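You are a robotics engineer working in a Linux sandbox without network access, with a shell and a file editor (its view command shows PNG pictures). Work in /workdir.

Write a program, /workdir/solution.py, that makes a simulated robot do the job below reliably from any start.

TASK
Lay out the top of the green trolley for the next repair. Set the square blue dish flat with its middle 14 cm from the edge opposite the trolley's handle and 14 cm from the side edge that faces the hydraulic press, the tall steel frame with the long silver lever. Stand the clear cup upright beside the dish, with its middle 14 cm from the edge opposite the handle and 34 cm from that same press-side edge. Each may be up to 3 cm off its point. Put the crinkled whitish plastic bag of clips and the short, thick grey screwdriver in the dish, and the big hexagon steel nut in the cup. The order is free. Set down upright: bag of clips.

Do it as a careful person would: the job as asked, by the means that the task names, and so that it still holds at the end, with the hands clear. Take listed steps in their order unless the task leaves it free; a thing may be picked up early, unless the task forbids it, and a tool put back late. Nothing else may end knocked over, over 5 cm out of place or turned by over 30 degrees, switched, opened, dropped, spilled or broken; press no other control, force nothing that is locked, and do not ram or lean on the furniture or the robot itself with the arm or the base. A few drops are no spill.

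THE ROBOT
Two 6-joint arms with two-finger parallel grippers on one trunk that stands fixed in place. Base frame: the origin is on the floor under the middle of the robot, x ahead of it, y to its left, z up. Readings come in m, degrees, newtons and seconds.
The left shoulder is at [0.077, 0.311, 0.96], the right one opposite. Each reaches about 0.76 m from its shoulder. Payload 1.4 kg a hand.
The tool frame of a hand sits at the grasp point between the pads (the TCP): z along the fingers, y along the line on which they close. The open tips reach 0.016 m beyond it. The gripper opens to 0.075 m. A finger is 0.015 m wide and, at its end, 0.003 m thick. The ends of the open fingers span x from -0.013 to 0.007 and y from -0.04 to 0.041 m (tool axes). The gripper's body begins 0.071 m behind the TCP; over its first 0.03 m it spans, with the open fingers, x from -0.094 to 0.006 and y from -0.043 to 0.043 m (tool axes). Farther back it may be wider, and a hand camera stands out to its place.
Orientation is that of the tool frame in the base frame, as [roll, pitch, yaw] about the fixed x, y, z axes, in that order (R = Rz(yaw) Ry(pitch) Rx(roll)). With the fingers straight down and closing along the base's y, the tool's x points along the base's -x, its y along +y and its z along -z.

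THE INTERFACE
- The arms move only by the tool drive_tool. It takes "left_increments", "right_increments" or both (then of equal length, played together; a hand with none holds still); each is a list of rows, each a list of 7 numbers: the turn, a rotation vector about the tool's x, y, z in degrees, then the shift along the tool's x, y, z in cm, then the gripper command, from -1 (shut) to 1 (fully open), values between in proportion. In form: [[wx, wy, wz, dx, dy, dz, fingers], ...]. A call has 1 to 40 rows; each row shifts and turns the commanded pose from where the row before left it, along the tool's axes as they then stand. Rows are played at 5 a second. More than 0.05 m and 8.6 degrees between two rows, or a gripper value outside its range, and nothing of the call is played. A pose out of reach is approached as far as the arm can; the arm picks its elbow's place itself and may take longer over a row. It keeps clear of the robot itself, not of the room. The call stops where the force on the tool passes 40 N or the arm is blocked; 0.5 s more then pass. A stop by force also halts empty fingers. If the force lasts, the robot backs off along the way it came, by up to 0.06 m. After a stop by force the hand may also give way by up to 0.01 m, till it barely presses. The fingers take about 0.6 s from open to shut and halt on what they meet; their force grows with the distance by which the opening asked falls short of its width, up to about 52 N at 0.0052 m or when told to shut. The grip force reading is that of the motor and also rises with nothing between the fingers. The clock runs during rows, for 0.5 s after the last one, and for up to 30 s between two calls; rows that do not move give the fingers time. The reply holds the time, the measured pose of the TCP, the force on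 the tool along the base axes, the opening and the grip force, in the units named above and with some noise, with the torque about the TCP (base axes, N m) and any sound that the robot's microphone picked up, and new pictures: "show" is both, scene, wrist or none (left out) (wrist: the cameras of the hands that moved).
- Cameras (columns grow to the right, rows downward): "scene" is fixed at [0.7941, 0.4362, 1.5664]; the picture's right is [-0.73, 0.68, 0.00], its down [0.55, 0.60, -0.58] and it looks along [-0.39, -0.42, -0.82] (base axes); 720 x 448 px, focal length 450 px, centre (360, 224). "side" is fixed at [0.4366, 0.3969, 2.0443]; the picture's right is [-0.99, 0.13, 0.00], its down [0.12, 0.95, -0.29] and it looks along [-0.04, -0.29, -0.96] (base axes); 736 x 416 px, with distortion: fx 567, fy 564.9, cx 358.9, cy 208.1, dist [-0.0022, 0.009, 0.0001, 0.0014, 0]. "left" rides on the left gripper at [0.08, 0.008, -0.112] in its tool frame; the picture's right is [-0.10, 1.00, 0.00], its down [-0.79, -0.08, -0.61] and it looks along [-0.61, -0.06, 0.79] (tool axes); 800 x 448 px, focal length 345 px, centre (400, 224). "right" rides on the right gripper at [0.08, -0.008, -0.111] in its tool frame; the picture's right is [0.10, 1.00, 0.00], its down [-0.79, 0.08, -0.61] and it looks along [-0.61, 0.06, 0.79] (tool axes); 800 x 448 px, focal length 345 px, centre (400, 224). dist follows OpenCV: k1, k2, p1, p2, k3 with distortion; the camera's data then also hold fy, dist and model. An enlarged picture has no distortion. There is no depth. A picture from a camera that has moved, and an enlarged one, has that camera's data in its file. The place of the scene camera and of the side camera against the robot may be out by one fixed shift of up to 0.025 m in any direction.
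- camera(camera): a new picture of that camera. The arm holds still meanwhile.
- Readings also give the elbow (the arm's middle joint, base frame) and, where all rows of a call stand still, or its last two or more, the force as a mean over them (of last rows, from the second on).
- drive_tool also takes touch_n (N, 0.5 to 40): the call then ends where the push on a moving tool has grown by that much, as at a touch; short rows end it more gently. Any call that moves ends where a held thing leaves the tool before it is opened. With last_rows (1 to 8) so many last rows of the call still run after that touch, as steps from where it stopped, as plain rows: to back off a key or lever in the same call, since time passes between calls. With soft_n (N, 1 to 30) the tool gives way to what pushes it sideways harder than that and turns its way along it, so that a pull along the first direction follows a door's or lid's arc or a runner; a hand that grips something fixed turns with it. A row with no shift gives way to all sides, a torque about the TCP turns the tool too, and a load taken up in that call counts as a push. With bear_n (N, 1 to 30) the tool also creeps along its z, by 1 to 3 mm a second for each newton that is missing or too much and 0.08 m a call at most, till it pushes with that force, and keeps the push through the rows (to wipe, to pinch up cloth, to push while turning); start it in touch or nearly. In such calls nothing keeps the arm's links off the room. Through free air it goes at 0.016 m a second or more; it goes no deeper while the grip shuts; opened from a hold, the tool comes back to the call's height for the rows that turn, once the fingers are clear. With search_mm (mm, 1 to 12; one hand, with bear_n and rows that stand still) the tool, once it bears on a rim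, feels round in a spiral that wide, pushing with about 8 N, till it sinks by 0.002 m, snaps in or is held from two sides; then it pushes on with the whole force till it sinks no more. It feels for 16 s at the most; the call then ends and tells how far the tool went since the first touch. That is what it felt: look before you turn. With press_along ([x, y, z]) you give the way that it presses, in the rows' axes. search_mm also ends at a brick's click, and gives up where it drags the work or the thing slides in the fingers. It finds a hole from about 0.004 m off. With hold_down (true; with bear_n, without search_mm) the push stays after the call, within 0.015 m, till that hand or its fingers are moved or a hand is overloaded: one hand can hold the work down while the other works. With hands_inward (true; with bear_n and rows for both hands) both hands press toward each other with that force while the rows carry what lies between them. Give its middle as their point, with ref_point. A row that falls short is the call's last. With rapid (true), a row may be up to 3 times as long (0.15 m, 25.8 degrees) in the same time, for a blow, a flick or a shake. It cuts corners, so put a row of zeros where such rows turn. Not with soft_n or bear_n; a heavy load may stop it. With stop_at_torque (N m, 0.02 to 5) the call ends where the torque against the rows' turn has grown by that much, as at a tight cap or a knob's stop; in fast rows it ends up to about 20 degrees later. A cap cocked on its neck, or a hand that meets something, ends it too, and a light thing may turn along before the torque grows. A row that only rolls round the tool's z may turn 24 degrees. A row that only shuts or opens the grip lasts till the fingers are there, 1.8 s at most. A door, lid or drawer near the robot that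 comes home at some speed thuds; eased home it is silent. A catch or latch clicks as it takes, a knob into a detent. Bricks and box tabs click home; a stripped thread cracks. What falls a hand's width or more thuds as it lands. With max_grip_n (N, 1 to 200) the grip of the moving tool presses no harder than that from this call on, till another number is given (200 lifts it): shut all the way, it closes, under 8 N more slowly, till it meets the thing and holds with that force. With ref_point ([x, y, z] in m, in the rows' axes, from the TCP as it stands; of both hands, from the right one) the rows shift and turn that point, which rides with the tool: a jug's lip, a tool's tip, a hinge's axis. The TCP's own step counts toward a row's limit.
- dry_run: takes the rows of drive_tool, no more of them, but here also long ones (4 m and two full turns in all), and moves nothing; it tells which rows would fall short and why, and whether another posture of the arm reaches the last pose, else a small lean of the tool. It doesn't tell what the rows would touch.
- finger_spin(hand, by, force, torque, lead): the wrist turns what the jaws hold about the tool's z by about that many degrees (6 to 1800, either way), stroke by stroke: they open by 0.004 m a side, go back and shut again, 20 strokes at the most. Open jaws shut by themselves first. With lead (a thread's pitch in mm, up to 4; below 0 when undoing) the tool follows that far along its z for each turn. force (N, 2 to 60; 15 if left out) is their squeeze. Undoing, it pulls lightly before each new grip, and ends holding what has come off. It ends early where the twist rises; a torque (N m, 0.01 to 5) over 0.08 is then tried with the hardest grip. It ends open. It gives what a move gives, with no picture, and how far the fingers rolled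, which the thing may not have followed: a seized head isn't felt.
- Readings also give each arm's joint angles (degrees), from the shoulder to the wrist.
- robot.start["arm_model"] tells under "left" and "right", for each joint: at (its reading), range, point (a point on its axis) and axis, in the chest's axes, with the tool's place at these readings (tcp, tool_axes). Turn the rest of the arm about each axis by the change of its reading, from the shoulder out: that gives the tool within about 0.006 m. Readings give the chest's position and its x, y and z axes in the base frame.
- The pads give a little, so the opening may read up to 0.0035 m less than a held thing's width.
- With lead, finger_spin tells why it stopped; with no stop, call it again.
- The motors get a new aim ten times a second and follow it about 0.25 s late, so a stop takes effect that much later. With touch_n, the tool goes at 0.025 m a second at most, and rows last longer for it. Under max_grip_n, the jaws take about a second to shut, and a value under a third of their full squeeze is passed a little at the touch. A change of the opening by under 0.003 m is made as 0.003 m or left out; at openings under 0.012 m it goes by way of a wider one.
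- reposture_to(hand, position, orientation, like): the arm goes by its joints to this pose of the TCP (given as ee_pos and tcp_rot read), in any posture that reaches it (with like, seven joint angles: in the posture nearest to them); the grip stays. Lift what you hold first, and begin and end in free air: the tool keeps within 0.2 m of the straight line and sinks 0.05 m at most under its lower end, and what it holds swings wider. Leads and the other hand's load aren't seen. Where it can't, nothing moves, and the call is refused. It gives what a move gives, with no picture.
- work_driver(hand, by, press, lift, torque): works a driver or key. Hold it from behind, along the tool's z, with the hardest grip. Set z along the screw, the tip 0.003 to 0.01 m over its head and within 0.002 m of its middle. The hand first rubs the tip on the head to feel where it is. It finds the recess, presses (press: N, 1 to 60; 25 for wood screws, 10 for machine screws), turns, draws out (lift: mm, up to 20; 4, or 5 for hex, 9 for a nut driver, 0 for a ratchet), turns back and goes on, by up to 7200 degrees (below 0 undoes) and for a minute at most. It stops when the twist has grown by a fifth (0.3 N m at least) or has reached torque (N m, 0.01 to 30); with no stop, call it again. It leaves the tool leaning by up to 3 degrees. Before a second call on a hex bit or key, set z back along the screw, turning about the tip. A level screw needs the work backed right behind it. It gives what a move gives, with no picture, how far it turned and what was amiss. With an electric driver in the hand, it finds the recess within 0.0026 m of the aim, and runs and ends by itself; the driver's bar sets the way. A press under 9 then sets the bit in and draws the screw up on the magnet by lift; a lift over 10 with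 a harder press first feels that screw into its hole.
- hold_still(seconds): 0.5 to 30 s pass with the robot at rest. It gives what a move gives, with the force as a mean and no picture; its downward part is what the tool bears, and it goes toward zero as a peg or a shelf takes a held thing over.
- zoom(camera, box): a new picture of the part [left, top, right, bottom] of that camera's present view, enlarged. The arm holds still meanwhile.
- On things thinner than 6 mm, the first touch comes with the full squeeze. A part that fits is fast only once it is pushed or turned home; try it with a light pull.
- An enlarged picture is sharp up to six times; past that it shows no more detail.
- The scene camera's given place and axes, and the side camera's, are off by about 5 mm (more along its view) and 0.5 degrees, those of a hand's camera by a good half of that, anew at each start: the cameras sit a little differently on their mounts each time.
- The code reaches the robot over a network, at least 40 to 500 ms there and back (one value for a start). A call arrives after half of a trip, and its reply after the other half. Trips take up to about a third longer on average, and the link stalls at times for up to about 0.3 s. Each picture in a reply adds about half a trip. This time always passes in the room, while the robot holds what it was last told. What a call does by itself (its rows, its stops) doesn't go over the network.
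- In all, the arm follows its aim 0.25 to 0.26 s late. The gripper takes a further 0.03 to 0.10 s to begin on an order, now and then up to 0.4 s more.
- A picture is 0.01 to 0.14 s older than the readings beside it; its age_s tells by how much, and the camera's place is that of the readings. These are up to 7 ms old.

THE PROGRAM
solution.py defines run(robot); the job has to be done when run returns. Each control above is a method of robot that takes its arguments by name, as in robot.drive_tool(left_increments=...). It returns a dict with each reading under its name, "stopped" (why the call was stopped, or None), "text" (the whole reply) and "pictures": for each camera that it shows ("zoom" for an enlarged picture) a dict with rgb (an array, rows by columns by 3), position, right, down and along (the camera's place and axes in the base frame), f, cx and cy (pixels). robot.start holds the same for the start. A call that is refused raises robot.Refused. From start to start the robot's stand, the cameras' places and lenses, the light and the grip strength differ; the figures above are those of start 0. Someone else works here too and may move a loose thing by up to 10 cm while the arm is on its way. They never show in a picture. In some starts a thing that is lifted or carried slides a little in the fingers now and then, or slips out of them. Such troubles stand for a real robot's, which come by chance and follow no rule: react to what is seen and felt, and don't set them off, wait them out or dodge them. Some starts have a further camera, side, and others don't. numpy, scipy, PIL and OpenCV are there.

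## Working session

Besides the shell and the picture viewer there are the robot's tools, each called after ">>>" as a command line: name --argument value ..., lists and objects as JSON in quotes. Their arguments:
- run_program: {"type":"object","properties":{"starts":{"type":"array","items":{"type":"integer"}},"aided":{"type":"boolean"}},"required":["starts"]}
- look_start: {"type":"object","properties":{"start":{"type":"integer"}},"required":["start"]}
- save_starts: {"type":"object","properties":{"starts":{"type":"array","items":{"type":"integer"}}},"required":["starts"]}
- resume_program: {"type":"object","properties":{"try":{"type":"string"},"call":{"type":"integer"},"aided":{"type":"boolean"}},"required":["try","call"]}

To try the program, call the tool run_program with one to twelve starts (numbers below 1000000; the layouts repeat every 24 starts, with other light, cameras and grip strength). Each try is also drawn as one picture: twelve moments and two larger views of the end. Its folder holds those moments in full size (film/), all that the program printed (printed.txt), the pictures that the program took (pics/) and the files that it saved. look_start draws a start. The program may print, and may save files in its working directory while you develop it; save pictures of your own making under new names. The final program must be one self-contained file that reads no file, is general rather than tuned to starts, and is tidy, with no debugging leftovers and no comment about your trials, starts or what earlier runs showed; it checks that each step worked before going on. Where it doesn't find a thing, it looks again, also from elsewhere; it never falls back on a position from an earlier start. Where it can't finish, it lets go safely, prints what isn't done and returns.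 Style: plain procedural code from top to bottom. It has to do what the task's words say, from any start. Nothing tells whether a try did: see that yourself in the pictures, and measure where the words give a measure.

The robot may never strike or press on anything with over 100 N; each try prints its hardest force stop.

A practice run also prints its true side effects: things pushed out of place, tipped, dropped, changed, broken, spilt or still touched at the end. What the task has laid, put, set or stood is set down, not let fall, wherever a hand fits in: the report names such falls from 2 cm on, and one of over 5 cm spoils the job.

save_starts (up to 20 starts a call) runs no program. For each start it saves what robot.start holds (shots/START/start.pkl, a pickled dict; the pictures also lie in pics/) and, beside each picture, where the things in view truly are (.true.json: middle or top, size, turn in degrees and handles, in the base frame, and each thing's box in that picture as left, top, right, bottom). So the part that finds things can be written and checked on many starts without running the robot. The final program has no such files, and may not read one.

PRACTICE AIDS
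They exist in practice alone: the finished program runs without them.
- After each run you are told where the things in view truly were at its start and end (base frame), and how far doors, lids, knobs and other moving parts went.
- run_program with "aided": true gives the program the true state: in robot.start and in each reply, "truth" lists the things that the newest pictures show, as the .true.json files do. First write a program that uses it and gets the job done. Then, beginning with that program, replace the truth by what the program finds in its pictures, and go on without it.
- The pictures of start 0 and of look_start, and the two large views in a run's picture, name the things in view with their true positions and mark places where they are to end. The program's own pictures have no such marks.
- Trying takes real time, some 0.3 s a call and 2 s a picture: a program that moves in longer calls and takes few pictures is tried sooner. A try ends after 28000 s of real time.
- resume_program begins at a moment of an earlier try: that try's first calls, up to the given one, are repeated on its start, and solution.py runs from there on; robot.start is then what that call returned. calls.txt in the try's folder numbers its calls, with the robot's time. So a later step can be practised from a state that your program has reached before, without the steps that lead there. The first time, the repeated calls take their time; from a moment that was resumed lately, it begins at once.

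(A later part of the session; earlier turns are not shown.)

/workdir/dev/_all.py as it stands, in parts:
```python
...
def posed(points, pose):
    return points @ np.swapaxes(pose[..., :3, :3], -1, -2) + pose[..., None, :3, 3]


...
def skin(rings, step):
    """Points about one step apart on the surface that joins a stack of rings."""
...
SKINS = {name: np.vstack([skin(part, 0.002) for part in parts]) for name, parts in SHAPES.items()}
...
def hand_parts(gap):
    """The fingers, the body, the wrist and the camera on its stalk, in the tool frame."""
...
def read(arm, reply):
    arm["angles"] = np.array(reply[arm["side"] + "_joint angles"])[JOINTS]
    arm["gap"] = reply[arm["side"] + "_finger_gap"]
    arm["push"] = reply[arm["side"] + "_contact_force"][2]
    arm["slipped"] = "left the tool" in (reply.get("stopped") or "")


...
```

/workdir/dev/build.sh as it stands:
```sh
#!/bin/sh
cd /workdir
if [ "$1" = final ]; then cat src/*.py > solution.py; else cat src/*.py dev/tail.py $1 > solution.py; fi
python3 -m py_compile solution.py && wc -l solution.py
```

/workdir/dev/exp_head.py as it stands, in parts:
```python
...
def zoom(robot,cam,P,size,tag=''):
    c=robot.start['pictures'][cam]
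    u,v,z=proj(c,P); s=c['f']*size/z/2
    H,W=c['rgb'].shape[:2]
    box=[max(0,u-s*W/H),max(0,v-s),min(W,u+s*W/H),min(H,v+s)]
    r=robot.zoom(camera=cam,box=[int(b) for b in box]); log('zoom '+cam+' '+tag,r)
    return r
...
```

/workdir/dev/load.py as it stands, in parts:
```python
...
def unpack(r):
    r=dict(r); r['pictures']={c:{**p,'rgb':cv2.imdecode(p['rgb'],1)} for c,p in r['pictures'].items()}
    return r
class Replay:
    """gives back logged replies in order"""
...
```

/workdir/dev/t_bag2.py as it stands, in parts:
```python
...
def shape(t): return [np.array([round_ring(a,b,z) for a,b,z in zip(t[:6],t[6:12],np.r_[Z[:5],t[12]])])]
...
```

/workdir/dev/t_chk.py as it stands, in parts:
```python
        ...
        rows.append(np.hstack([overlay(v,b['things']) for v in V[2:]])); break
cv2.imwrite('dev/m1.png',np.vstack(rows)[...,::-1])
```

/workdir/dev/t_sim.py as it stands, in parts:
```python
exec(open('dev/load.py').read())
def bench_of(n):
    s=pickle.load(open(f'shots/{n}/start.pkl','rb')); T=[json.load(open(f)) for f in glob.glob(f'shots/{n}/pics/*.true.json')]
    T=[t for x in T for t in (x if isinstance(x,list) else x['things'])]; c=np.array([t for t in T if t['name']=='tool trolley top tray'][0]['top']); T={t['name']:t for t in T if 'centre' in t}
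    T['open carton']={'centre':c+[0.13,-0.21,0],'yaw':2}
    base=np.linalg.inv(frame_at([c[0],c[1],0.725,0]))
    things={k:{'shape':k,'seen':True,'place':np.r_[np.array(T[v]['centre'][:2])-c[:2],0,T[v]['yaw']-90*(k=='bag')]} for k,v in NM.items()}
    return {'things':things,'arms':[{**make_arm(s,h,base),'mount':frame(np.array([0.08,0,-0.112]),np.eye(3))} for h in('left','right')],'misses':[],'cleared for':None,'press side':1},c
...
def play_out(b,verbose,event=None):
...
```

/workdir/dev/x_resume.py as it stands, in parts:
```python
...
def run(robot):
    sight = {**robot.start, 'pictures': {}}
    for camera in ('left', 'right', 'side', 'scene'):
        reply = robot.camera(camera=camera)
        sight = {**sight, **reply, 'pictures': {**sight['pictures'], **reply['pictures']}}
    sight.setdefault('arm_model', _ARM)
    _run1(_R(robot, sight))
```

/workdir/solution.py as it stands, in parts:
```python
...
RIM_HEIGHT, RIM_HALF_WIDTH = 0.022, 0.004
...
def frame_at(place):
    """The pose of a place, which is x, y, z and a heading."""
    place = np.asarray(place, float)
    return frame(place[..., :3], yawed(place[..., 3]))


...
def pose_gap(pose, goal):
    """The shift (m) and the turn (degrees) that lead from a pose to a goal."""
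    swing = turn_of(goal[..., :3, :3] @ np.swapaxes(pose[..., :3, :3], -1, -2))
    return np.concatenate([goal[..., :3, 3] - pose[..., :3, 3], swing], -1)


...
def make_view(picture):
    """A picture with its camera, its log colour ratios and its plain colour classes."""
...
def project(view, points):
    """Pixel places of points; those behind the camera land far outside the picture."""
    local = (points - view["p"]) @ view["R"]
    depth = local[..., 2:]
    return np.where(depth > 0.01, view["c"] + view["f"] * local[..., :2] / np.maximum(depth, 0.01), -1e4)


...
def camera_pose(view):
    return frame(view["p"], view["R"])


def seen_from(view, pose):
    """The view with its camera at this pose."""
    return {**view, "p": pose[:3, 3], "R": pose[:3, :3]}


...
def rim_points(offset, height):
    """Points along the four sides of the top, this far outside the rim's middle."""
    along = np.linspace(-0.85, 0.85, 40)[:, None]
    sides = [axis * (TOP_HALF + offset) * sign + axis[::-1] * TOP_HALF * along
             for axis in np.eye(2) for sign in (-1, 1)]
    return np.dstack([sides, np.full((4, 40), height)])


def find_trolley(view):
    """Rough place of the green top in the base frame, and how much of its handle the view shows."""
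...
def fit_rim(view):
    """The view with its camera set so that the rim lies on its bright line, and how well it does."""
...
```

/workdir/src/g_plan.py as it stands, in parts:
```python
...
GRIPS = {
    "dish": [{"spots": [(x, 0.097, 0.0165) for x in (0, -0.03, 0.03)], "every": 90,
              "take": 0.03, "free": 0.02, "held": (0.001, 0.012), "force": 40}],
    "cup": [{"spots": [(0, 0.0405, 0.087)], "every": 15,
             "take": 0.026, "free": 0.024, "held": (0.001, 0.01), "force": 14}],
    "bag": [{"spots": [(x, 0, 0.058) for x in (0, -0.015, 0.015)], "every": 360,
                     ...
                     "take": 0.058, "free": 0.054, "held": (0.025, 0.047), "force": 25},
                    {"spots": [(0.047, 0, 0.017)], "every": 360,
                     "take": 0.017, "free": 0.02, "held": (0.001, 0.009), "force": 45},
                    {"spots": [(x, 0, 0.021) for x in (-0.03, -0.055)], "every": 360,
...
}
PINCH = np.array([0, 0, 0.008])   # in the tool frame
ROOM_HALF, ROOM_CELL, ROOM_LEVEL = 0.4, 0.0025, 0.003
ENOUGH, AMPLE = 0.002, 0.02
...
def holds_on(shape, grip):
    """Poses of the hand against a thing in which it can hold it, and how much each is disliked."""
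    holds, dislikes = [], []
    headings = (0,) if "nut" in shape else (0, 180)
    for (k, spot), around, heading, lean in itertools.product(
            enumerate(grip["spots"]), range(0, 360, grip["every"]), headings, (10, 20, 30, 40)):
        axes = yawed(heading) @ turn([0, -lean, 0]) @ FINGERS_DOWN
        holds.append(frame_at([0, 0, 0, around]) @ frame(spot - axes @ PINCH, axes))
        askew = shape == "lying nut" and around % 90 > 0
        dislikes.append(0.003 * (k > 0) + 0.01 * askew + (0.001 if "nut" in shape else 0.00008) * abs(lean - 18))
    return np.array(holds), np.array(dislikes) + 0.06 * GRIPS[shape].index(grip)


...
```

```bash
cd /workdir && python3 - <<'E'
import pickle,json,numpy as np,re
s=pickle.load(open('shots/206/start.pkl','rb'))
m=json.loads(json.dumps(s['arm_model'],default=lambda a:np.asarray(a).tolist()))
t=open('dev/x_resume.py').read()
t=re.sub(r'_ARM = .*',lambda _: '_ARM = %r'%m,t,count=1)
open('dev/x_resume.py','w').write(t)
E
sh dev/build.sh dev/x_resume.py
```

```text
1467 solution.py
```

>>> resume_program --try "runs/022_start206" --call 76 --aided true

```text
start 206: the program ran to its end; ended at 392 s after 143 calls; force stops 0; side effects: none; picture: runs/024_start206/film.png
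truly, at the start (base frame, m): weight tray middle [0.65, 0.12, 0.737], turned 0.0 degrees; tool trolley top tray top [0.565, -0.015, 0.725], turned 0.0 degrees; bag of clips middle [0.499, -0.151, 0.778], turned 90.0 degrees; weight tray top [0.65, 0.12, 0.728], turned 0.0 degrees; mixing cup middle [0.6, -0.08, 0.775], turned 0.0 degrees; nut middle [0.39, -0.15, 0.738], turned 0.0 degrees; stubby screwdriver middle [0.482, -0.228, 0.743], turned 4.0 degrees
truly, at the end (base frame, m): weight tray middle [0.459, 0.11, 0.737], turned 0.0 degrees; tool trolley top tray top [0.565, -0.015, 0.725], turned 0.0 degrees; bag of clips middle [0.412, 0.11, 0.782], turned 179.0 degrees; weight tray top [0.459, 0.11, 0.728], turned 0.0 degrees; mixing cup middle [0.456, -0.086, 0.775], turned -2.0 degrees; nut middle [0.44, -0.084, 0.742], turned 8.0 degrees; stubby screwdriver middle [0.505, 0.107, 0.747], turned 90.0 degrees
truly, parts that move: hydraulic press pump lever turns from 0 (shut) to 20 (open) degrees: -0 at the start, -0 to -0 on the way, -0 at the end; hydraulic press release knob turns from 0 (shut) to 90 (open) degrees: 0 at the start, 0 to 0 on the way, 0 at the end
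calls 140 real 468
```

```bash
cd /workdir && cp dev/solution_final_v11.py solution.py; d=$(ls -d runs/*_start206 | tail -1); echo $d; sed -n 5,42p $d/trace.txt | cut -c1-200 | sed 's/  */ /g'
```

```text
runs/024_start206
[6] locate 4 dis[0,0]37/41/46/53 car[0.132,-0.21,]21/20/39/29 cup[-1,1]59/0/96/127 nut[1,3]123/121/126/122 bag[-2,1]38/45/67/59 scr[0,-1]24/33/58/56 
[6] PLAN dish [-0.112 0.14 0. -0.356] left pick [-0.085 0.043 0.024] [ -3. -20.] put [-0.078 0.028 0.024] [ -3. -20.] via [-0.082 0.036 0.069]
[7] drive l t158 [-0.085 0.043 0.19 ] [ -3. -20. 0.] err [ 2. 4.8 -0.6] [0.2 0.4 0.5] F [0.0, 0.6, 0.3] gap 0.075 
[8] truth carton [ 0.13 -0.21 0.067] yaw 2.0 tilt 0 foot 0.000
[8] hand view l True [0.7 2.8 0.6] [0.5 0.2 0.3] 1
[10] locate 3 dis[0,-1]26/31/56 car[1,1]31/36/31 cup[-1,2]78/95/126 nut[0,1]0/127/0 bag[-2,1]0/38/63 scr[0,0]25/65/34 
[11] drive l t164 [-0.085 0.042 0.06 ] [ -3. -20. 0.] err [2.2 3.8 0.1] [0.1 0.2 0.5] F [-2.0, 1.5, 2.0] gap 0.0304 
[12] hand view l True [1.3 0.9 0.9] [-0. -0. 0.] 1
[14] locate 3 dis[0,-1]21/27/50 car[1,1]27/38/31 cup[-1,1]37/96/127 nut[0,1]0/128/0 bag[-3,0]10/42/63 scr[-1,1]7/67/27 
[15] drive l t168 [-0.086 0.042 0.052] [ -3. -20. 0.] err [-0.9 0.4 -1.6] [ 0.2 0.2 -0.2] F [-1.4, 2.3, 1.6] gap 0.0304 
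[16] drive l t170 [-0.086 0.042 0.028] [ -3. -20. 0.] err [1.8 1. 0.6] [0.3 0.1 0.3] F [-1.5, 1.1, 1.0] gap 0.0304 
[17] hand view l True [-0.6 -0.8 -0.2] [ 0. 0.1 -0.2] 1
[18] drive l t173 [-0.086 0.042 0.024] [ -3. -20. 0.] err [-0.8 -0.6 -0.6] [-0.1 -0.2 -0.1] F [1.6, -0.5, 1.6] gap 0.0304 
[19] fingers 0 {'max_grip_n': 40} -> 0.0028 52.2 [-0.086 0.042 0.023]
[20] drive l t178 [-0.085 0.043 0.068] [ -3. -20. -0.] err [ -4. 1.4 -12.8] [0. 1.3 0. ] F [0.4, 0.1, -6.1] gap 0.0028 
[21] drive l t179 [-0.085 0.043 0.068] [ -3. -19. 0.] err [-0.2 -0.4 0.3] [-0.1 -0. 0.1] F [-0.1, -0.5, -5.2] gap 0.0028 
[22] drive l t181 [-0.078 0.028 0.068] [ -3. -20. -0.] err [-0.6 -1.4 3.2] [-0.8 0. 0.1] F [-5.8, 4.1, -3.2] gap 0.0028 
[23] truth dish [-0.107 0.125 0.058] yaw 0.0 tilt 1 foot 0.043
[23] truth bag [-0.154 0.126 0.102] yaw 179.0 tilt 1 foot 0.048
[23] hand view l True [ 0.3 0.4 -0.6] [-0.1 -0. 0.1] 1
[25] locate 3 car[1,1]31/37/32 cup[-1,2]47/93/129 nut[0,1]0/127/0 scr[0,1]14/67/25 
[26] drive l t186 [-0.078 0.028 0.042] [ -3. -20. -0.] err [ 1.3 -1.8 1.5] [-0.4 -0.1 0.1] F [0.3, 0.4, -1.1] gap 0.0028 
[27] drive l t187 [-0.078 0.028 0.039] [ -3. -20. -0.] err [0.8 0.9 0.7] [0.1 0.1 0. ] F [-0.6, 0.3, -2.2] gap 0.0028 
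[28] drive l t189 [-0.078 0.028 0.03 ] [ -3. -20. -0.] err [-0.5 -0.3 0.1] [ 0.2 -0.3 -0.2] F [-0.3, 0.8, -0.5] gap 0.0028 
[29] drive l t190 [-0.078 0.028 0.024] [ -3. -20. -0.] err [ 0.3 1.6 -1.4] [0.3 0.2 0.2] F [-5.8, 4.0, -1.5] gap 0.0028 
[30] drive l t191 [-0.078 0.028 0.02 ] [ -3. -20. -0.] err [ 0.5 -0.7 3.1] [ 0.1 -0. -0. ] F [-1.1, 1.4, -1.4] gap 0.0028 
[32] fingers 0.02 {} -> 0.0198 0.1 [-0.077 0.029 0.023]
[33] drive l t196 [-0.077 0.029 0.058] [ -3. -20. 0.] err [ 0.2 1.8 -4.9] [0.2 0.5 0.1] F [1.8, -2.3, -2.2] gap 0.0198 
[34] drive l t199 [-0.077 0.029 0.2 ] [ -3. -20. 0.] err [ 1.1 3. -3. ] [0.4 0.4 0.2] F [-7.8, 5.2, -2.6] gap 0.0198 
[35] drive l t203 [-0.321 0.382 0.29 ] [0. 0. 0.] err [-0.5 2.2 0.1] [ 0.6 -0.1 0.4] F [-0.1, -1.1, -2.6] gap 0.075 
[36] truth dish [-0.106 0.125 0.012] yaw 0.0 tilt 0 foot 0.000
[36] truth bag [-0.153 0.125 0.057] yaw 179.0 tilt 0 foot 0.004
[36] hand view l True [-0.8 0.5 0.1] [-0.2 0.2 -0.1] 1
[37] hand view r True [-0. -0. 0.2] [-0. 0. 0.] 0
[39] locate 4 dis[1,0]45/43/48/69 car[2,1]21/19/39/29 cup[-1,1]98/0/95/126 nut[0,2]93/122/127/122 bag[-1,1]67/48/69/58 scr[0,-1]24/32/59/56 
[39] PLAN screwdriver [-0.083 -0.214 0. 3.733] right pick [-0.105 -0.215 0.022] [ 1. -30.] put [-0.062 0.103 0.025] [ 87. -30.] via [-0.132 -0.057 0.067]
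[40] drive r t213 [-0.105 -0.215 0.19 ] [ 1. -30. -0.] err [-1.5 -3.6 -4.1] [-0.2 0.6 0.1] F [1.5, -0.2, 2.4] gap 0.0745 
[41] hand view r True [-1.7 5.5 -3.3] [-0.3 0.3 -0.3] 1
```

```bash
cd /workdir && cat > dev/t_dbg.py <<'E'
exec(open('dev/t_sim.py').read().split("if __name__")[0])
from scipy.spatial import cKDTree
for sh in GRIPS:
    tree=cKDTree(SKINS[sh])
    for k,g in enumerate(GRIPS[sh]):
        H,_=holds_on(sh,g); pts=np.vstack([skin(p,0.004) for p in hand_parts(g['take'])[2:]]); out={}
        for h in H:
            lean=int(round(np.degrees(np.arccos(-h[2,2])))); out[lean]=min(out.get(lean,999),int(1000*tree.query(posed(pts,h))[0].min()))
        print(sh,k,'mm between body/camera and the thing, by lean',out)
for dx,dy in ((-0.112,0.14),(-0.109,0.136),(-0.1055,0.1255),(-0.095,0.133)):
  for n in (1,2,0):
    b,c=bench_of(n); T=b['things']
    T['dish']['place']=np.array([dx,dy,0,-0.4]); T['bag']['place']=np.array([dx-0.047,dy,0.003,88]); T['screwdriver']['place']=np.array([-0.083,-0.214,0,3.7])
    NEAR_ENOUGH=0.017; print(n,dx,dy,play_out(b,False))
E
python3 dev/t_dbg.py; python3 - <<'E'
s=open('/workdir/src/g_plan.py').read()
a='''                    {"spots": [(0.047, 0, 0.017)], "every": 360,
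'''
assert a in s
s=s.replace(a,'''                    {"spots": [(0.047, 0, 0.017)], "every": 360, "leans": (10, 20, 30),
''')
a='''range(0, 360, grip["every"]), headings, (10, 20, 30, 40)):'''
assert a in s
s=s.replace(a,'''range(0, 360, grip["every"]), headings, grip.get("leans", LEANS)):''')
a='PINCH = np.array([0, 0, 0.008])   # in the tool frame\n'
s=s.replace(a,a+'LEANS = (10, 20, 30, 40)   # of the hand; a grip names its own where the camera would come too near the thing\n')
open('/workdir/src/g_plan.py','w').write(s)
E
echo after; python3 dev/t_dbg.py | tail -12
```

```text
dish 0 mm between body/camera and the thing, by lean {10: 60, 20: 55, 30: 38, 40: 20}
cup 0 mm between body/camera and the thing, by lean {10: 55, 20: 51, 30: 44, 40: 37}
bag 0 mm between body/camera and the thing, by lean {10: 23, 20: 19, 30: 14, 40: 11}
screwdriver 0 mm between body/camera and the thing, by lean {10: 45, 20: 40, 30: 34, 40: 26}
screwdriver 1 mm between body/camera and the thing, by lean {10: 51, 20: 45, 30: 35, 40: 21}
screwdriver 2 mm between body/camera and the thing, by lean {10: 51, 20: 46, 30: 40, 40: 28}
nut 0 mm between body/camera and the thing, by lean {10: 66, 20: 63, 30: 61, 40: 59}
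nut 1 mm between body/camera and the thing, by lean {10: 67, 20: 64, 30: 62, 40: 59}
lying nut 0 mm between body/camera and the thing, by lean {10: 54, 20: 51, 30: 50, 40: 49}
lying nut 1 mm between body/camera and the thing, by lean {10: 58, 20: 55, 30: 53, 40: 52}
1 -0.112 0.14 (['scr:r45', 'cup:r17', 'nut:r120'], [])
2 -0.112 0.14 (['scr:r45', 'cup:r18', 'nut:r120'], [])
0 -0.112 0.14 (['scr:r45', 'cup:r18', 'nut:l120'], [])
1 -0.109 0.136 (['scr:r45', 'cup:r17', 'nut:r120'], [])
2 -0.109 0.136 (['scr:r45', 'cup:r18', 'nut:r120'], [])
0 -0.109 0.136 (['scr:r45', 'cup:r18', 'nut:l120'], [])
1 -0.1055 0.1255 (['scr:r45', 'cup:r17', 'nut:r120'], [])
2 -0.1055 0.1255 (['scr:r45', 'cup:r18', 'nut:r120'], [])
0 -0.1055 0.1255 (['scr:r45', 'cup:r18', 'nut:l120'], [])
1 -0.095 0.133 (['scr:r45', 'cup:r17', 'nut:r120'], [])
2 -0.095 0.133 (['scr:r45', 'cup:r18', 'nut:r120'], [])
0 -0.095 0.133 (['scr:r45', 'cup:r18', 'nut:l120'], [])
after
1 -0.112 0.14 (['scr:r45', 'cup:r17', 'nut:r120'], [])
2 -0.112 0.14 (['scr:r45', 'cup:r18', 'nut:r120'], [])
0 -0.112 0.14 (['scr:r45', 'cup:r18', 'nut:l120'], [])
1 -0.109 0.136 (['scr:r45', 'cup:r17', 'nut:r120'], [])
2 -0.109 0.136 (['scr:r45', 'cup:r18', 'nut:r120'], [])
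0 -0.109 0.136 (['scr:r45', 'cup:r18', 'nut:l120'], [])
1 -0.1055 0.1255 (['scr:r45', 'cup:r17', 'nut:r120'], [])
2 -0.1055 0.1255 (['scr:r45', 'cup:r18', 'nut:r120'], [])
0 -0.1055 0.1255 (['scr:r45', 'cup:r18', 'nut:l120'], [])
1 -0.095 0.133 (['scr:r45', 'cup:r17', 'nut:r120'], [])
2 -0.095 0.133 (['scr:r45', 'cup:r18', 'nut:r120'], [])
0 -0.095 0.133 (['scr:r45', 'cup:r18', 'nut:l120'], [])
```

```bash
cd /workdir && python3 - <<'E'
s=open('src/g_plan.py').read()
open('dev/x_steep.py','w').write('''

NEAR_ENOUGH = 0.02
_holds_on = holds_on
def holds_on(shape, grip):
    holds, dislikes = _holds_on(shape, grip)
    if shape == 'screwdriver':
        keep = -holds[:, 2, 2] < 0.8
        return holds[keep], dislikes[keep]
    return holds, dislikes
GRIPS['screwdriver'] = GRIPS['screwdriver'][1:2]
''')
s=s.replace(' "leans": (10, 20, 30),','').replace('grip.get("leans", LEANS)','(10, 20, 30, 40)').replace('LEANS = (10, 20, 30, 40)   # of the hand; a grip names its own where the camera would come too near the thing\n','')
open('src/g_plan.py','w').write(s)
E
sh dev/build.sh final && cmp solution.py dev/solution_final_v11.py && echo reverted; sh dev/build.sh "dev/x_resume.py dev/x_steep.py"
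```

```text
1372 solution.py
reverted
1478 solution.py
```

>>> resume_program --try "runs/022_start206" --call 76 --aided true

```text
start 206: the program ran to its end; ended at 337 s after 114 calls; force stops 0; side effects: none; picture: runs/025_start206/film.png
truly, at the start (base frame, m): weight tray middle [0.65, 0.12, 0.737], turned 0.0 degrees; tool trolley top tray top [0.565, -0.015, 0.725], turned 0.0 degrees; bag of clips middle [0.499, -0.151, 0.778], turned 90.0 degrees; weight tray top [0.65, 0.12, 0.728], turned 0.0 degrees; mixing cup middle [0.6, -0.08, 0.775], turned 0.0 degrees; nut middle [0.39, -0.15, 0.738], turned 0.0 degrees; stubby screwdriver middle [0.482, -0.228, 0.743], turned 4.0 degrees
truly, at the end (base frame, m): weight tray middle [0.473, 0.121, 0.737], turned 0.0 degrees; tool trolley top tray top [0.565, -0.015, 0.725], turned 0.0 degrees; bag of clips middle [0.425, 0.121, 0.782], turned 179.0 degrees; weight tray top [0.473, 0.121, 0.728], turned 0.0 degrees; mixing cup middle [0.475, -0.075, 0.775], turned 3.0 degrees; nut middle [0.469, -0.078, 0.742], turned 1.0 degrees; stubby screwdriver middle [0.482, -0.228, 0.743], turned 4.0 degrees
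truly, parts that move: hydraulic press pump lever turns from 0 (shut) to 20 (open) degrees: -0 at the start, -0 to -0 on the way, -0 at the end
Not done: the screwdriver isn't in its place.
calls 111 real 387
```

```bash
cd /workdir && cp dev/solution_final_v11.py solution.py; d=$(ls -d runs/*_start206 | tail -1); echo $d; sed -n 5,50p $d/trace.txt | grep -v "hand view\|locate" | cut -c1-200 | sed 's/  */ /g'
```

```text
runs/025_start206
[6] PLAN dish [-0.133 0.129 0. 0.615] left pick [-0.104 0.033 0.024] [ -5. -20.] put [-0.078 0.028 0.024] [ -6. -20.] via [-0.091 0.031 0.069]
[7] drive l t160 [-0.104 0.033 0.19 ] [ -5. -20. 0.] err [2.4 3.9 0.2] [-0.1 0.5 0.3] F [-6.8, 5.8, -2.8] gap 0.075 
[8] truth carton [ 0.13 -0.21 0.067] yaw 2.0 tilt 0 foot 0.000
[11] drive l t166 [-0.097 0.032 0.06 ] [ -5. -20. 0.] err [ 0.4 3.9 -1.5] [0.5 0.5 0.5] F [-1.7, 0.4, 1.3] gap 0.0304 
[15] drive l t171 [-0.097 0.033 0.052] [ -5. -20. 0.] err [ 1.3 -0.7 -1. ] [-0.2 -0.3 -0.2] F [7.7, -4.8, -0.8] gap 0.0304 
[16] drive l t173 [-0.097 0.033 0.028] [ -6. -20. 0.] err [1.2 1.6 0.9] [ 0.2 -0.1 0.3] F [0.6, 0.1, 1.7] gap 0.0304 
[18] drive l t175 [-0.097 0.033 0.024] [ -5. -20. 0.] err [-1.5 2.1 -0.7] [ 0.2 0.4 -0. ] F [-4.1, 3.1, 2.0] gap 0.0304 
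[19] drive l t177 [-0.097 0.033 0.024] [ -5. -20. 0.] err [ 1.4 0.4 -0.3] [-0. -0. -0.] F [-5.1, 3.1, 0.1] gap 0.0304 
[20] fingers 0 {'max_grip_n': 40} -> 0.0028 52.4 [-0.095 0.032 0.024]
[21] drive l t181 [-0.102 0.032 0.069] [ -5. -20. 0.] err [ -1.2 -0.2 -12.8] [-0.3 0.6 -0. ] F [4.3, -2.3, -5.1] gap 0.0028 
[22] drive l t182 [-0.102 0.032 0.069] [ -5. -19. -0.] err [-1. 1.7 -0.5] [0.2 0.5 0.5] F [4.6, -3.2, -6.3] gap 0.0028 
[23] drive l t184 [-0.076 0.028 0.069] [ -5. -20. 0.] err [-2.7 -3.9 2.7] [-0.9 -0.1 -0.3] F [-8.3, 4.5, -3.1] gap 0.0028 
[24] truth dish [-0.096 0.127 0.057] yaw -1.0 tilt 1 foot 0.042
[24] truth bag [-0.144 0.129 0.101] yaw 178.0 tilt 1 foot 0.047
[27] drive l t188 [-0.076 0.028 0.072] [ -6. -20. -1.] err [ 1. 0.5 -0.5] [ 0.2 0.1 -0.2] F [6.5, -3.9, -4.1] gap 0.0028 
[28] drive l t191 [-0.076 0.028 0.043] [ -5. -20. 0.] err [-0.5 -1.7 2.5] [-0.4 -0.1 -0.5] F [0.7, -0.9, -1.9] gap 0.0028 
[29] drive l t192 [-0.076 0.028 0.04 ] [ -6. -20. -0.] err [-0.8 1. -3.1] [0.2 0.2 0.2] F [-10.0, 6.5, -2.1] gap 0.0028 
[30] drive l t193 [-0.076 0.028 0.04 ] [ -6. -20. -0.] err [0.7 0.2 0.6] [0. 0.1 0. ] F [-6.3, 4.7, -2.9] gap 0.0028 
[31] drive l t195 [-0.076 0.028 0.031] [ -5. -20. 0.] err [ 0.7 -1. 2. ] [-0.2 -0.2 0.3] F [1.5, -0.9, -2.0] gap 0.0028 
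[32] drive l t197 [-0.076 0.028 0.025] [ -5. -20. 0.] err [-0.3 0.9 1.2] [ 0. -0.1 -0. ] F [-0.5, 0.8, -1.3] gap 0.0028 
[33] drive l t198 [-0.076 0.028 0.021] [ -5. -20. 0.] err [ 0.1 -1.5 3.6] [ 0.2 0.1 -0.2] F [-6.6, 4.9, 0.2] gap 0.0028 
[35] fingers 0.02 {} -> 0.0198 0.1 [-0.075 0.028 0.025]
[36] drive l t203 [-0.075 0.028 0.06 ] [ -5. -20. 0.] err [-1. 2.6 -5.6] [ 0.3 0.7 -0. ] F [0.5, -0.8, -2.6] gap 0.0198 
[37] drive l t206 [-0.075 0.028 0.2 ] [ -5. -20. 0.] err [-0.5 3.9 -1.7] [-0.3 -0.7 0.3] F [-2.2, 1.9, -2.2] gap 0.0198 
[38] drive l t210 [-0.34 0.364 0.29 ] [0. 0. 0.] err [-0.1 2.4 0.2] [0.4 0.1 0.3] F [1.6, -0.6, -2.0] gap 0.075 
[39] truth dish [-0.092 0.136 0.012] yaw 0.0 tilt 0 foot 0.000
[39] truth bag [-0.14 0.136 0.057] yaw 179.0 tilt 0 foot 0.004
[42] PLAN screwdriver None
[42] PLAN cup [ 0.027 -0.077 0. 0. ] right pick [ 0.003 -0.044 0.094] [ 24. -30.] put [-0.129 -0.041 0.094] [ 24. -30.] via [-0.063 -0.043 0.112]
[43] drive r t224 [ 0.003 -0.044 0.19 ] [ 24. -30. -0.] err [-0. -4.1 -2.6] [-0.4 0.5 -0.2] F [-9.0, -4.4, -1.8] gap 0.0745 
[47] drive r t230 [ 0.004 -0.043 0.135] [ 24. -30. -0.] err [-0.1 -2.8 -1.5] [-0.1 0.3 0. ] F [-1.8, 0.1, -1.1] gap 0.0276 
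```

```bash
cd /workdir && cmp solution.py dev/solution_final_v11.py && echo final-in-place; head -6 runs/025_start206/trace.txt | cut -c1-220; cat > dev/t_rim2.py <<'E'
exec(open('dev/load.py').read())
def pic(f):
    j=json.load(open(f[:-4]+'.json')); return {**j,'rgb':cv2.imread(f)[...,::-1].copy()}
rows=[]
for run,ids in (('022_start206',None),('024_start206',1),('025_start206',1)):
    if ids is None:
        fs=sorted(glob.glob(f'runs/{run}/pics/*_zoom.png'))[:2]; Z=[pic(f) for f in fs]
        W={c:make_view(pic(f'runs/{run}/pics/000_{c}.png')) for c in ('scene','side')}
    else:
        rb=Replay(run); Z=[rb.zoom()['pictures']['zoom'] for _ in range(2)]; W={c:make_view(rb.start['pictures'][c]) for c in ('scene','side')}
    tr,h=max((find_trolley(w) for w in W.values()),key=lambda f:f[1]); base=np.linalg.inv(frame_at(tr)); ims=[]
    for z in Z:
        v=make_view(z); told=base@camera_pose(v); v2,q=fit_rim(seen_from(v,told))
        true=np.linalg.inv(frame_at([0.565,-0.015,0.725,0]))@camera_pose(v)
        g=pose_gap(true,camera_pose(v2)); print(run,tr,'cam',v['p'],'q %.3f'%q,'against told in true frame',(g[:3]*1000).round(),g[3:].round(2))
        im=np.zeros((448,800,3),np.uint8); r=z['rgb'].copy()
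        for u in project(v2,rim_points(0,RIM_HEIGHT)).reshape(-1,2): cv2.circle(r,tuple(np.int32(u.round())),1,(255,0,255),-1)
        cv2.putText(r,'%s q=%.3f'%(run,q),(4,16),0,0.55,(255,255,0),2)
        im[:r.shape[0],:r.shape[1]]=r; ims.append(im)
    rows.append(np.hstack(ims))
cv2.imwrite('dev/m1.png',np.vstack(rows)[...,::-1])
E
python3 dev/t_rim2.py
```

```text
final-in-place
[2]   hand view l True [-17.5  26.7  16. ] [-0.  -0.8 -4.5] 0
[2]   hand view r True [-53.5 -27.7   3.1] [ 1.   2.1 -4. ] 1
[3]   hand view l True [-0.1  0.1  0.2] [ 0.  0. -0.] 0
[4]   hand view r True [ 0.2 -0.1 -0.2] [0. 0. 0.] 1
[6] locate 4 dis[-21,-11]25/23/17/22 car[0.127,-0.219]22/12/48/58 cup[-8,-12]25/0/87/62 nut[-14,-15]120/120/123/119 bag[-22,-7]40/33/56/42 scr[-7,-19]19/22/37/47 
[6] PLAN dish [-0.133  0.129  0.     0.615] left pick [-0.104  0.033  0.024] [ -5. -20.] put [-0.078  0.028  0.024] [ -6. -20.] via [-0.091  0.031  0.069]
022_start206 [ 0.55  -0.018  0.725 -6.   ] cam [0.725 0.612 1.496] q 0.216 against told in true frame [-0. 37. -0.] [-0.8  -0.58  0.85]
022_start206 [ 0.55  -0.018  0.725 -6.   ] cam [0.808 0.053 2.026] q 0.246 against told in true frame [39. 26. 20.] [-0.87  0.37  0.57]
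024_start206 [ 0.55  -0.018  0.725 -3.   ] cam [0.808 0.053 2.026] q 0.507 against told in true frame [ 15.  24. -10.] [-0.71 -0.15  0.2 ]
024_start206 [ 0.55  -0.018  0.725 -3.   ] cam [0.725 0.612 1.496] q 0.397 against told in true frame [22. 13. -5.] [-0.23  0.35 -0.23]
025_start206 [ 0.55  -0.018  0.725 -6.   ] cam [0.808 0.053 2.026] q 0.193 against told in true frame [35. -4. 31.] [0.47 0.82 1.17]
025_start206 [ 0.55  -0.018  0.725 -6.   ] cam [0.725 0.612 1.496] q 0.128 against told in true frame [-43.  49.  41.] [ 0.66 -0.49  5.54]
```

View /workdir/dev/m1.png

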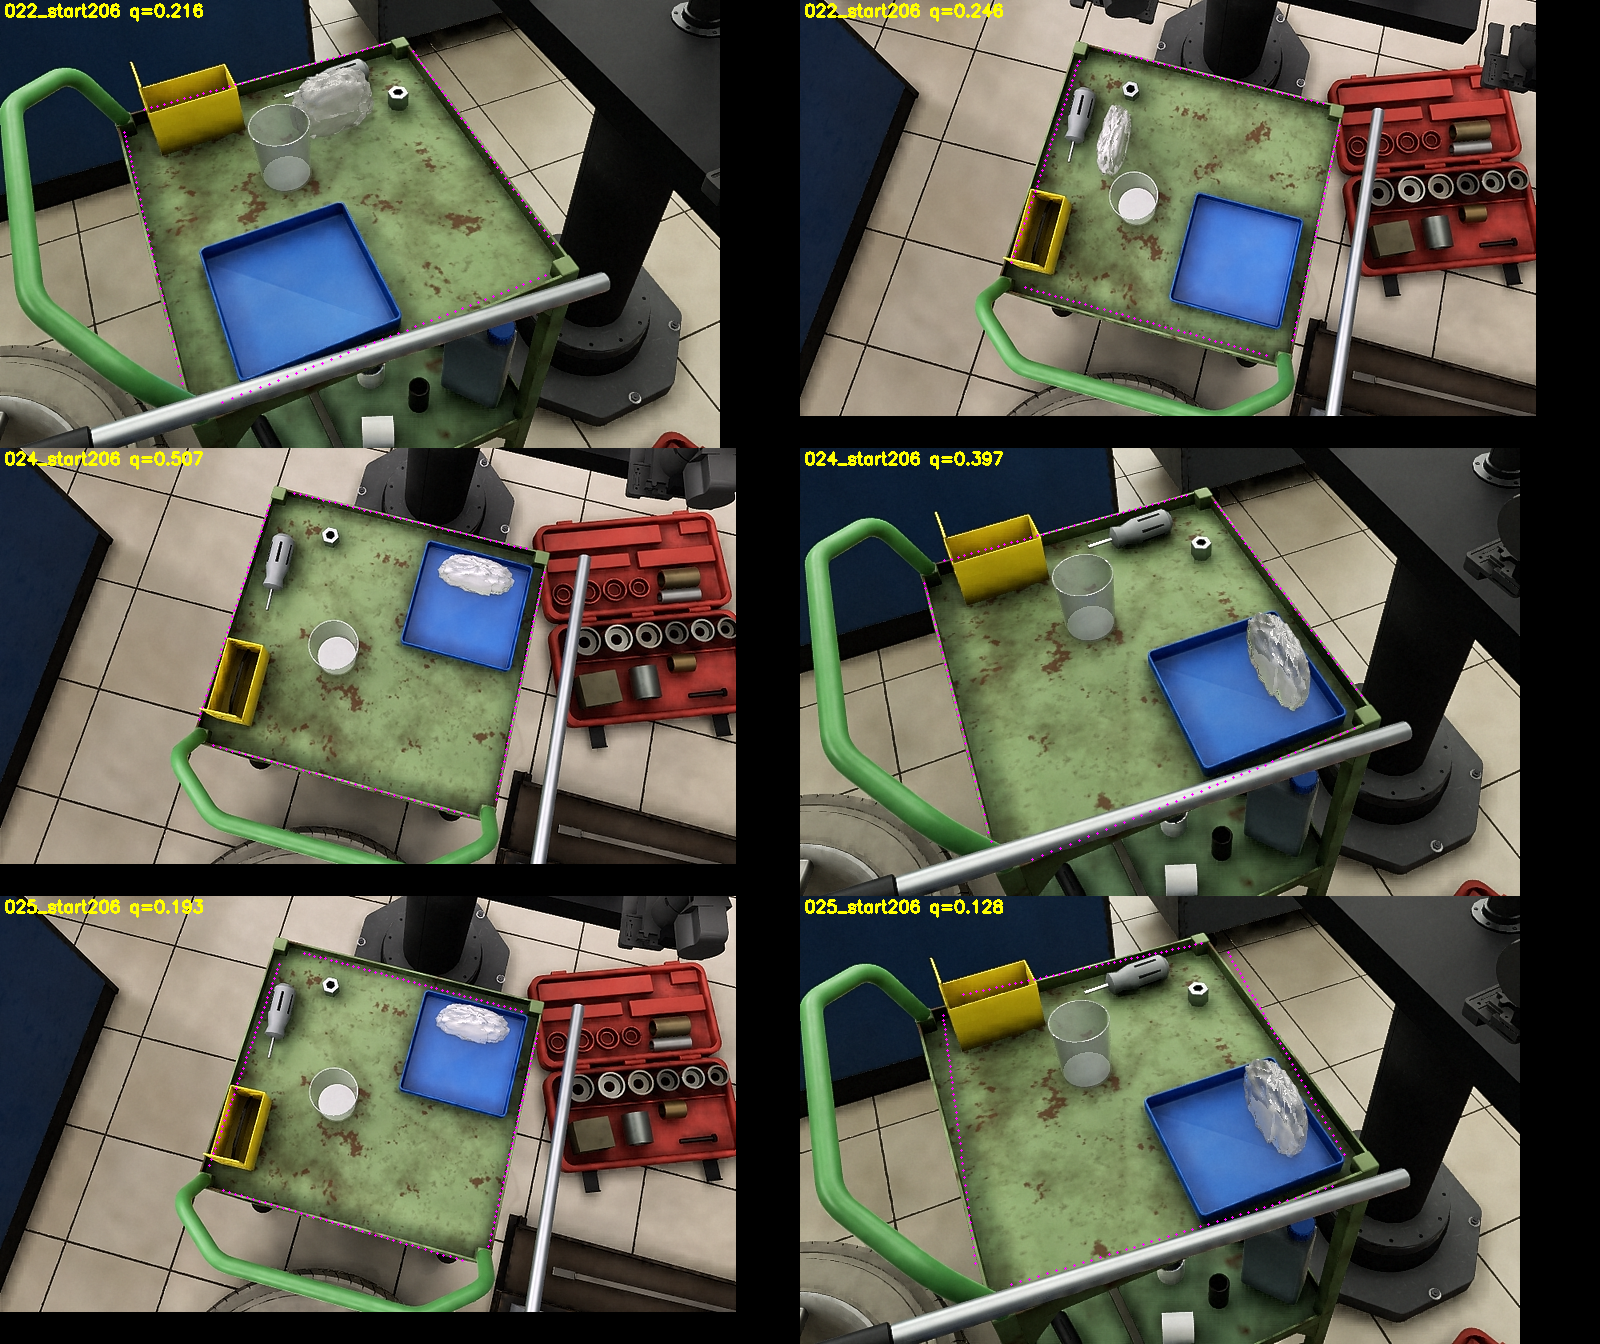

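```bash
cd /workdir && ls . dev src && wc -l src/*.py solution.py && cat dev/build.sh && cat dev/t_rim2.py
```

```text
.:
__pycache__
dev
pics
runs
shots
solution.py
src
start0

dev:
_all.py
back.pkl
build.sh
col.py
crops.py
cupa.pkl
cupb.pkl
exp_head.py
fing.py
fric.pkl
kin.py
lag.pkl
lie.pkl
load.py
m1.png
m2.png
m3.png
mont.py
plan_after.txt
plan_before.txt
prof.py
rect.py
reg.pkl
sheet.py
sim_a.txt
sim_b.txt
solution_final_v10.py
solution_final_v11.py
src_v10
src_v9
t.png
t_back.py
t_back2.py
t_back3.py
t_back4.py
t_bag.py
t_bag2.py
t_body.py
t_chk.py
t_cmd.py
t_cup.py
t_cup2.py
t_cup3.py
t_dbg.py
t_dims.py
t_find.py
t_fric.py
t_fric2.py
t_lag.py
t_lag2.py
t_lag3.py
t_lag4.py
t_lev.py
t_lie.py
t_lie2.py
t_lie3.py
t_lie4.py
t_lie5.py
t_nut.py
t_off.py
t_plan.py
t_reg.py
t_rim.py
t_rim2.py
t_sim.py
t_sim2.py
t_sim3.py
t_sim4.py
t_tip.py
t_tip2.py
tail.py
tile.py
tr.sh
x_last.py
x_noside.py
x_probe.py
x_resume.py
x_steep.py
x_tip.py
x_tip1.py
x_tip2.py

src:
a_head.py
b_views.py
c_shapes.py
d_find.py
e_arms.py
f_look.py
g_plan.py
h_act.py
    88 src/a_head.py
   211 src/b_views.py
    60 src/c_shapes.py
   235 src/d_find.py
   196 src/e_arms.py
   120 src/f_look.py
   276 src/g_plan.py
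   186 src/h_act.py
  1372 solution.py
  2744 total
#!/bin/sh
cd /workdir
if [ "$1" = final ]; then cat src/*.py > solution.py; else cat src/*.py dev/tail.py $1 > solution.py; fi
python3 -m py_compile solution.py && wc -l solution.py
exec(open('dev/load.py').read())
def pic(f):
    j=json.load(open(f[:-4]+'.json')); return {**j,'rgb':cv2.imread(f)[...,::-1].copy()}
rows=[]
for run,ids in (('022_start206',None),('024_start206',1),('025_start206',1)):
    if ids is None:
        fs=sorted(glob.glob(f'runs/{run}/pics/*_zoom.png'))[:2]; Z=[pic(f) for f in fs]
        W={c:make_view(pic(f'runs/{run}/pics/000_{c}.png')) for c in ('scene','side')}
    else:
        rb=Replay(run); Z=[rb.zoom()['pictures']['zoom'] for _ in range(2)]; W={c:make_view(rb.start['pictures'][c]) for c in ('scene','side')}
    tr,h=max((find_trolley(w) for w in W.values()),key=lambda f:f[1]); base=np.linalg.inv(frame_at(tr)); ims=[]
    for z in Z:
        v=make_view(z); told=base@camera_pose(v); v2,q=fit_rim(seen_from(v,told))
        true=np.linalg.inv(frame_at([0.565,-0.015,0.725,0]))@camera_pose(v)
        g=pose_gap(true,camera_pose(v2)); print(run,tr,'cam',v['p'],'q %.3f'%q,'against told in true frame',(g[:3]*1000).round(),g[3:].round(2))
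        im=np.zeros((448,800,3),np.uint8); r=z['rgb'].copy()
        for u in project(v2,rim_points(0,RIM_HEIGHT)).reshape(-1,2): cv2.circle(r,tuple(np.int32(u.round())),1,(255,0,255),-1)
        cv2.putText(r,'%s q=%.3f'%(run,q),(4,16),0,0.55,(255,255,0),2)
        im[:r.shape[0],:r.shape[1]]=r; ims.append(im)
    rows.append(np.hstack(ims))
cv2.imwrite('dev/m1.png',np.vstack(rows)[...,::-1])
```

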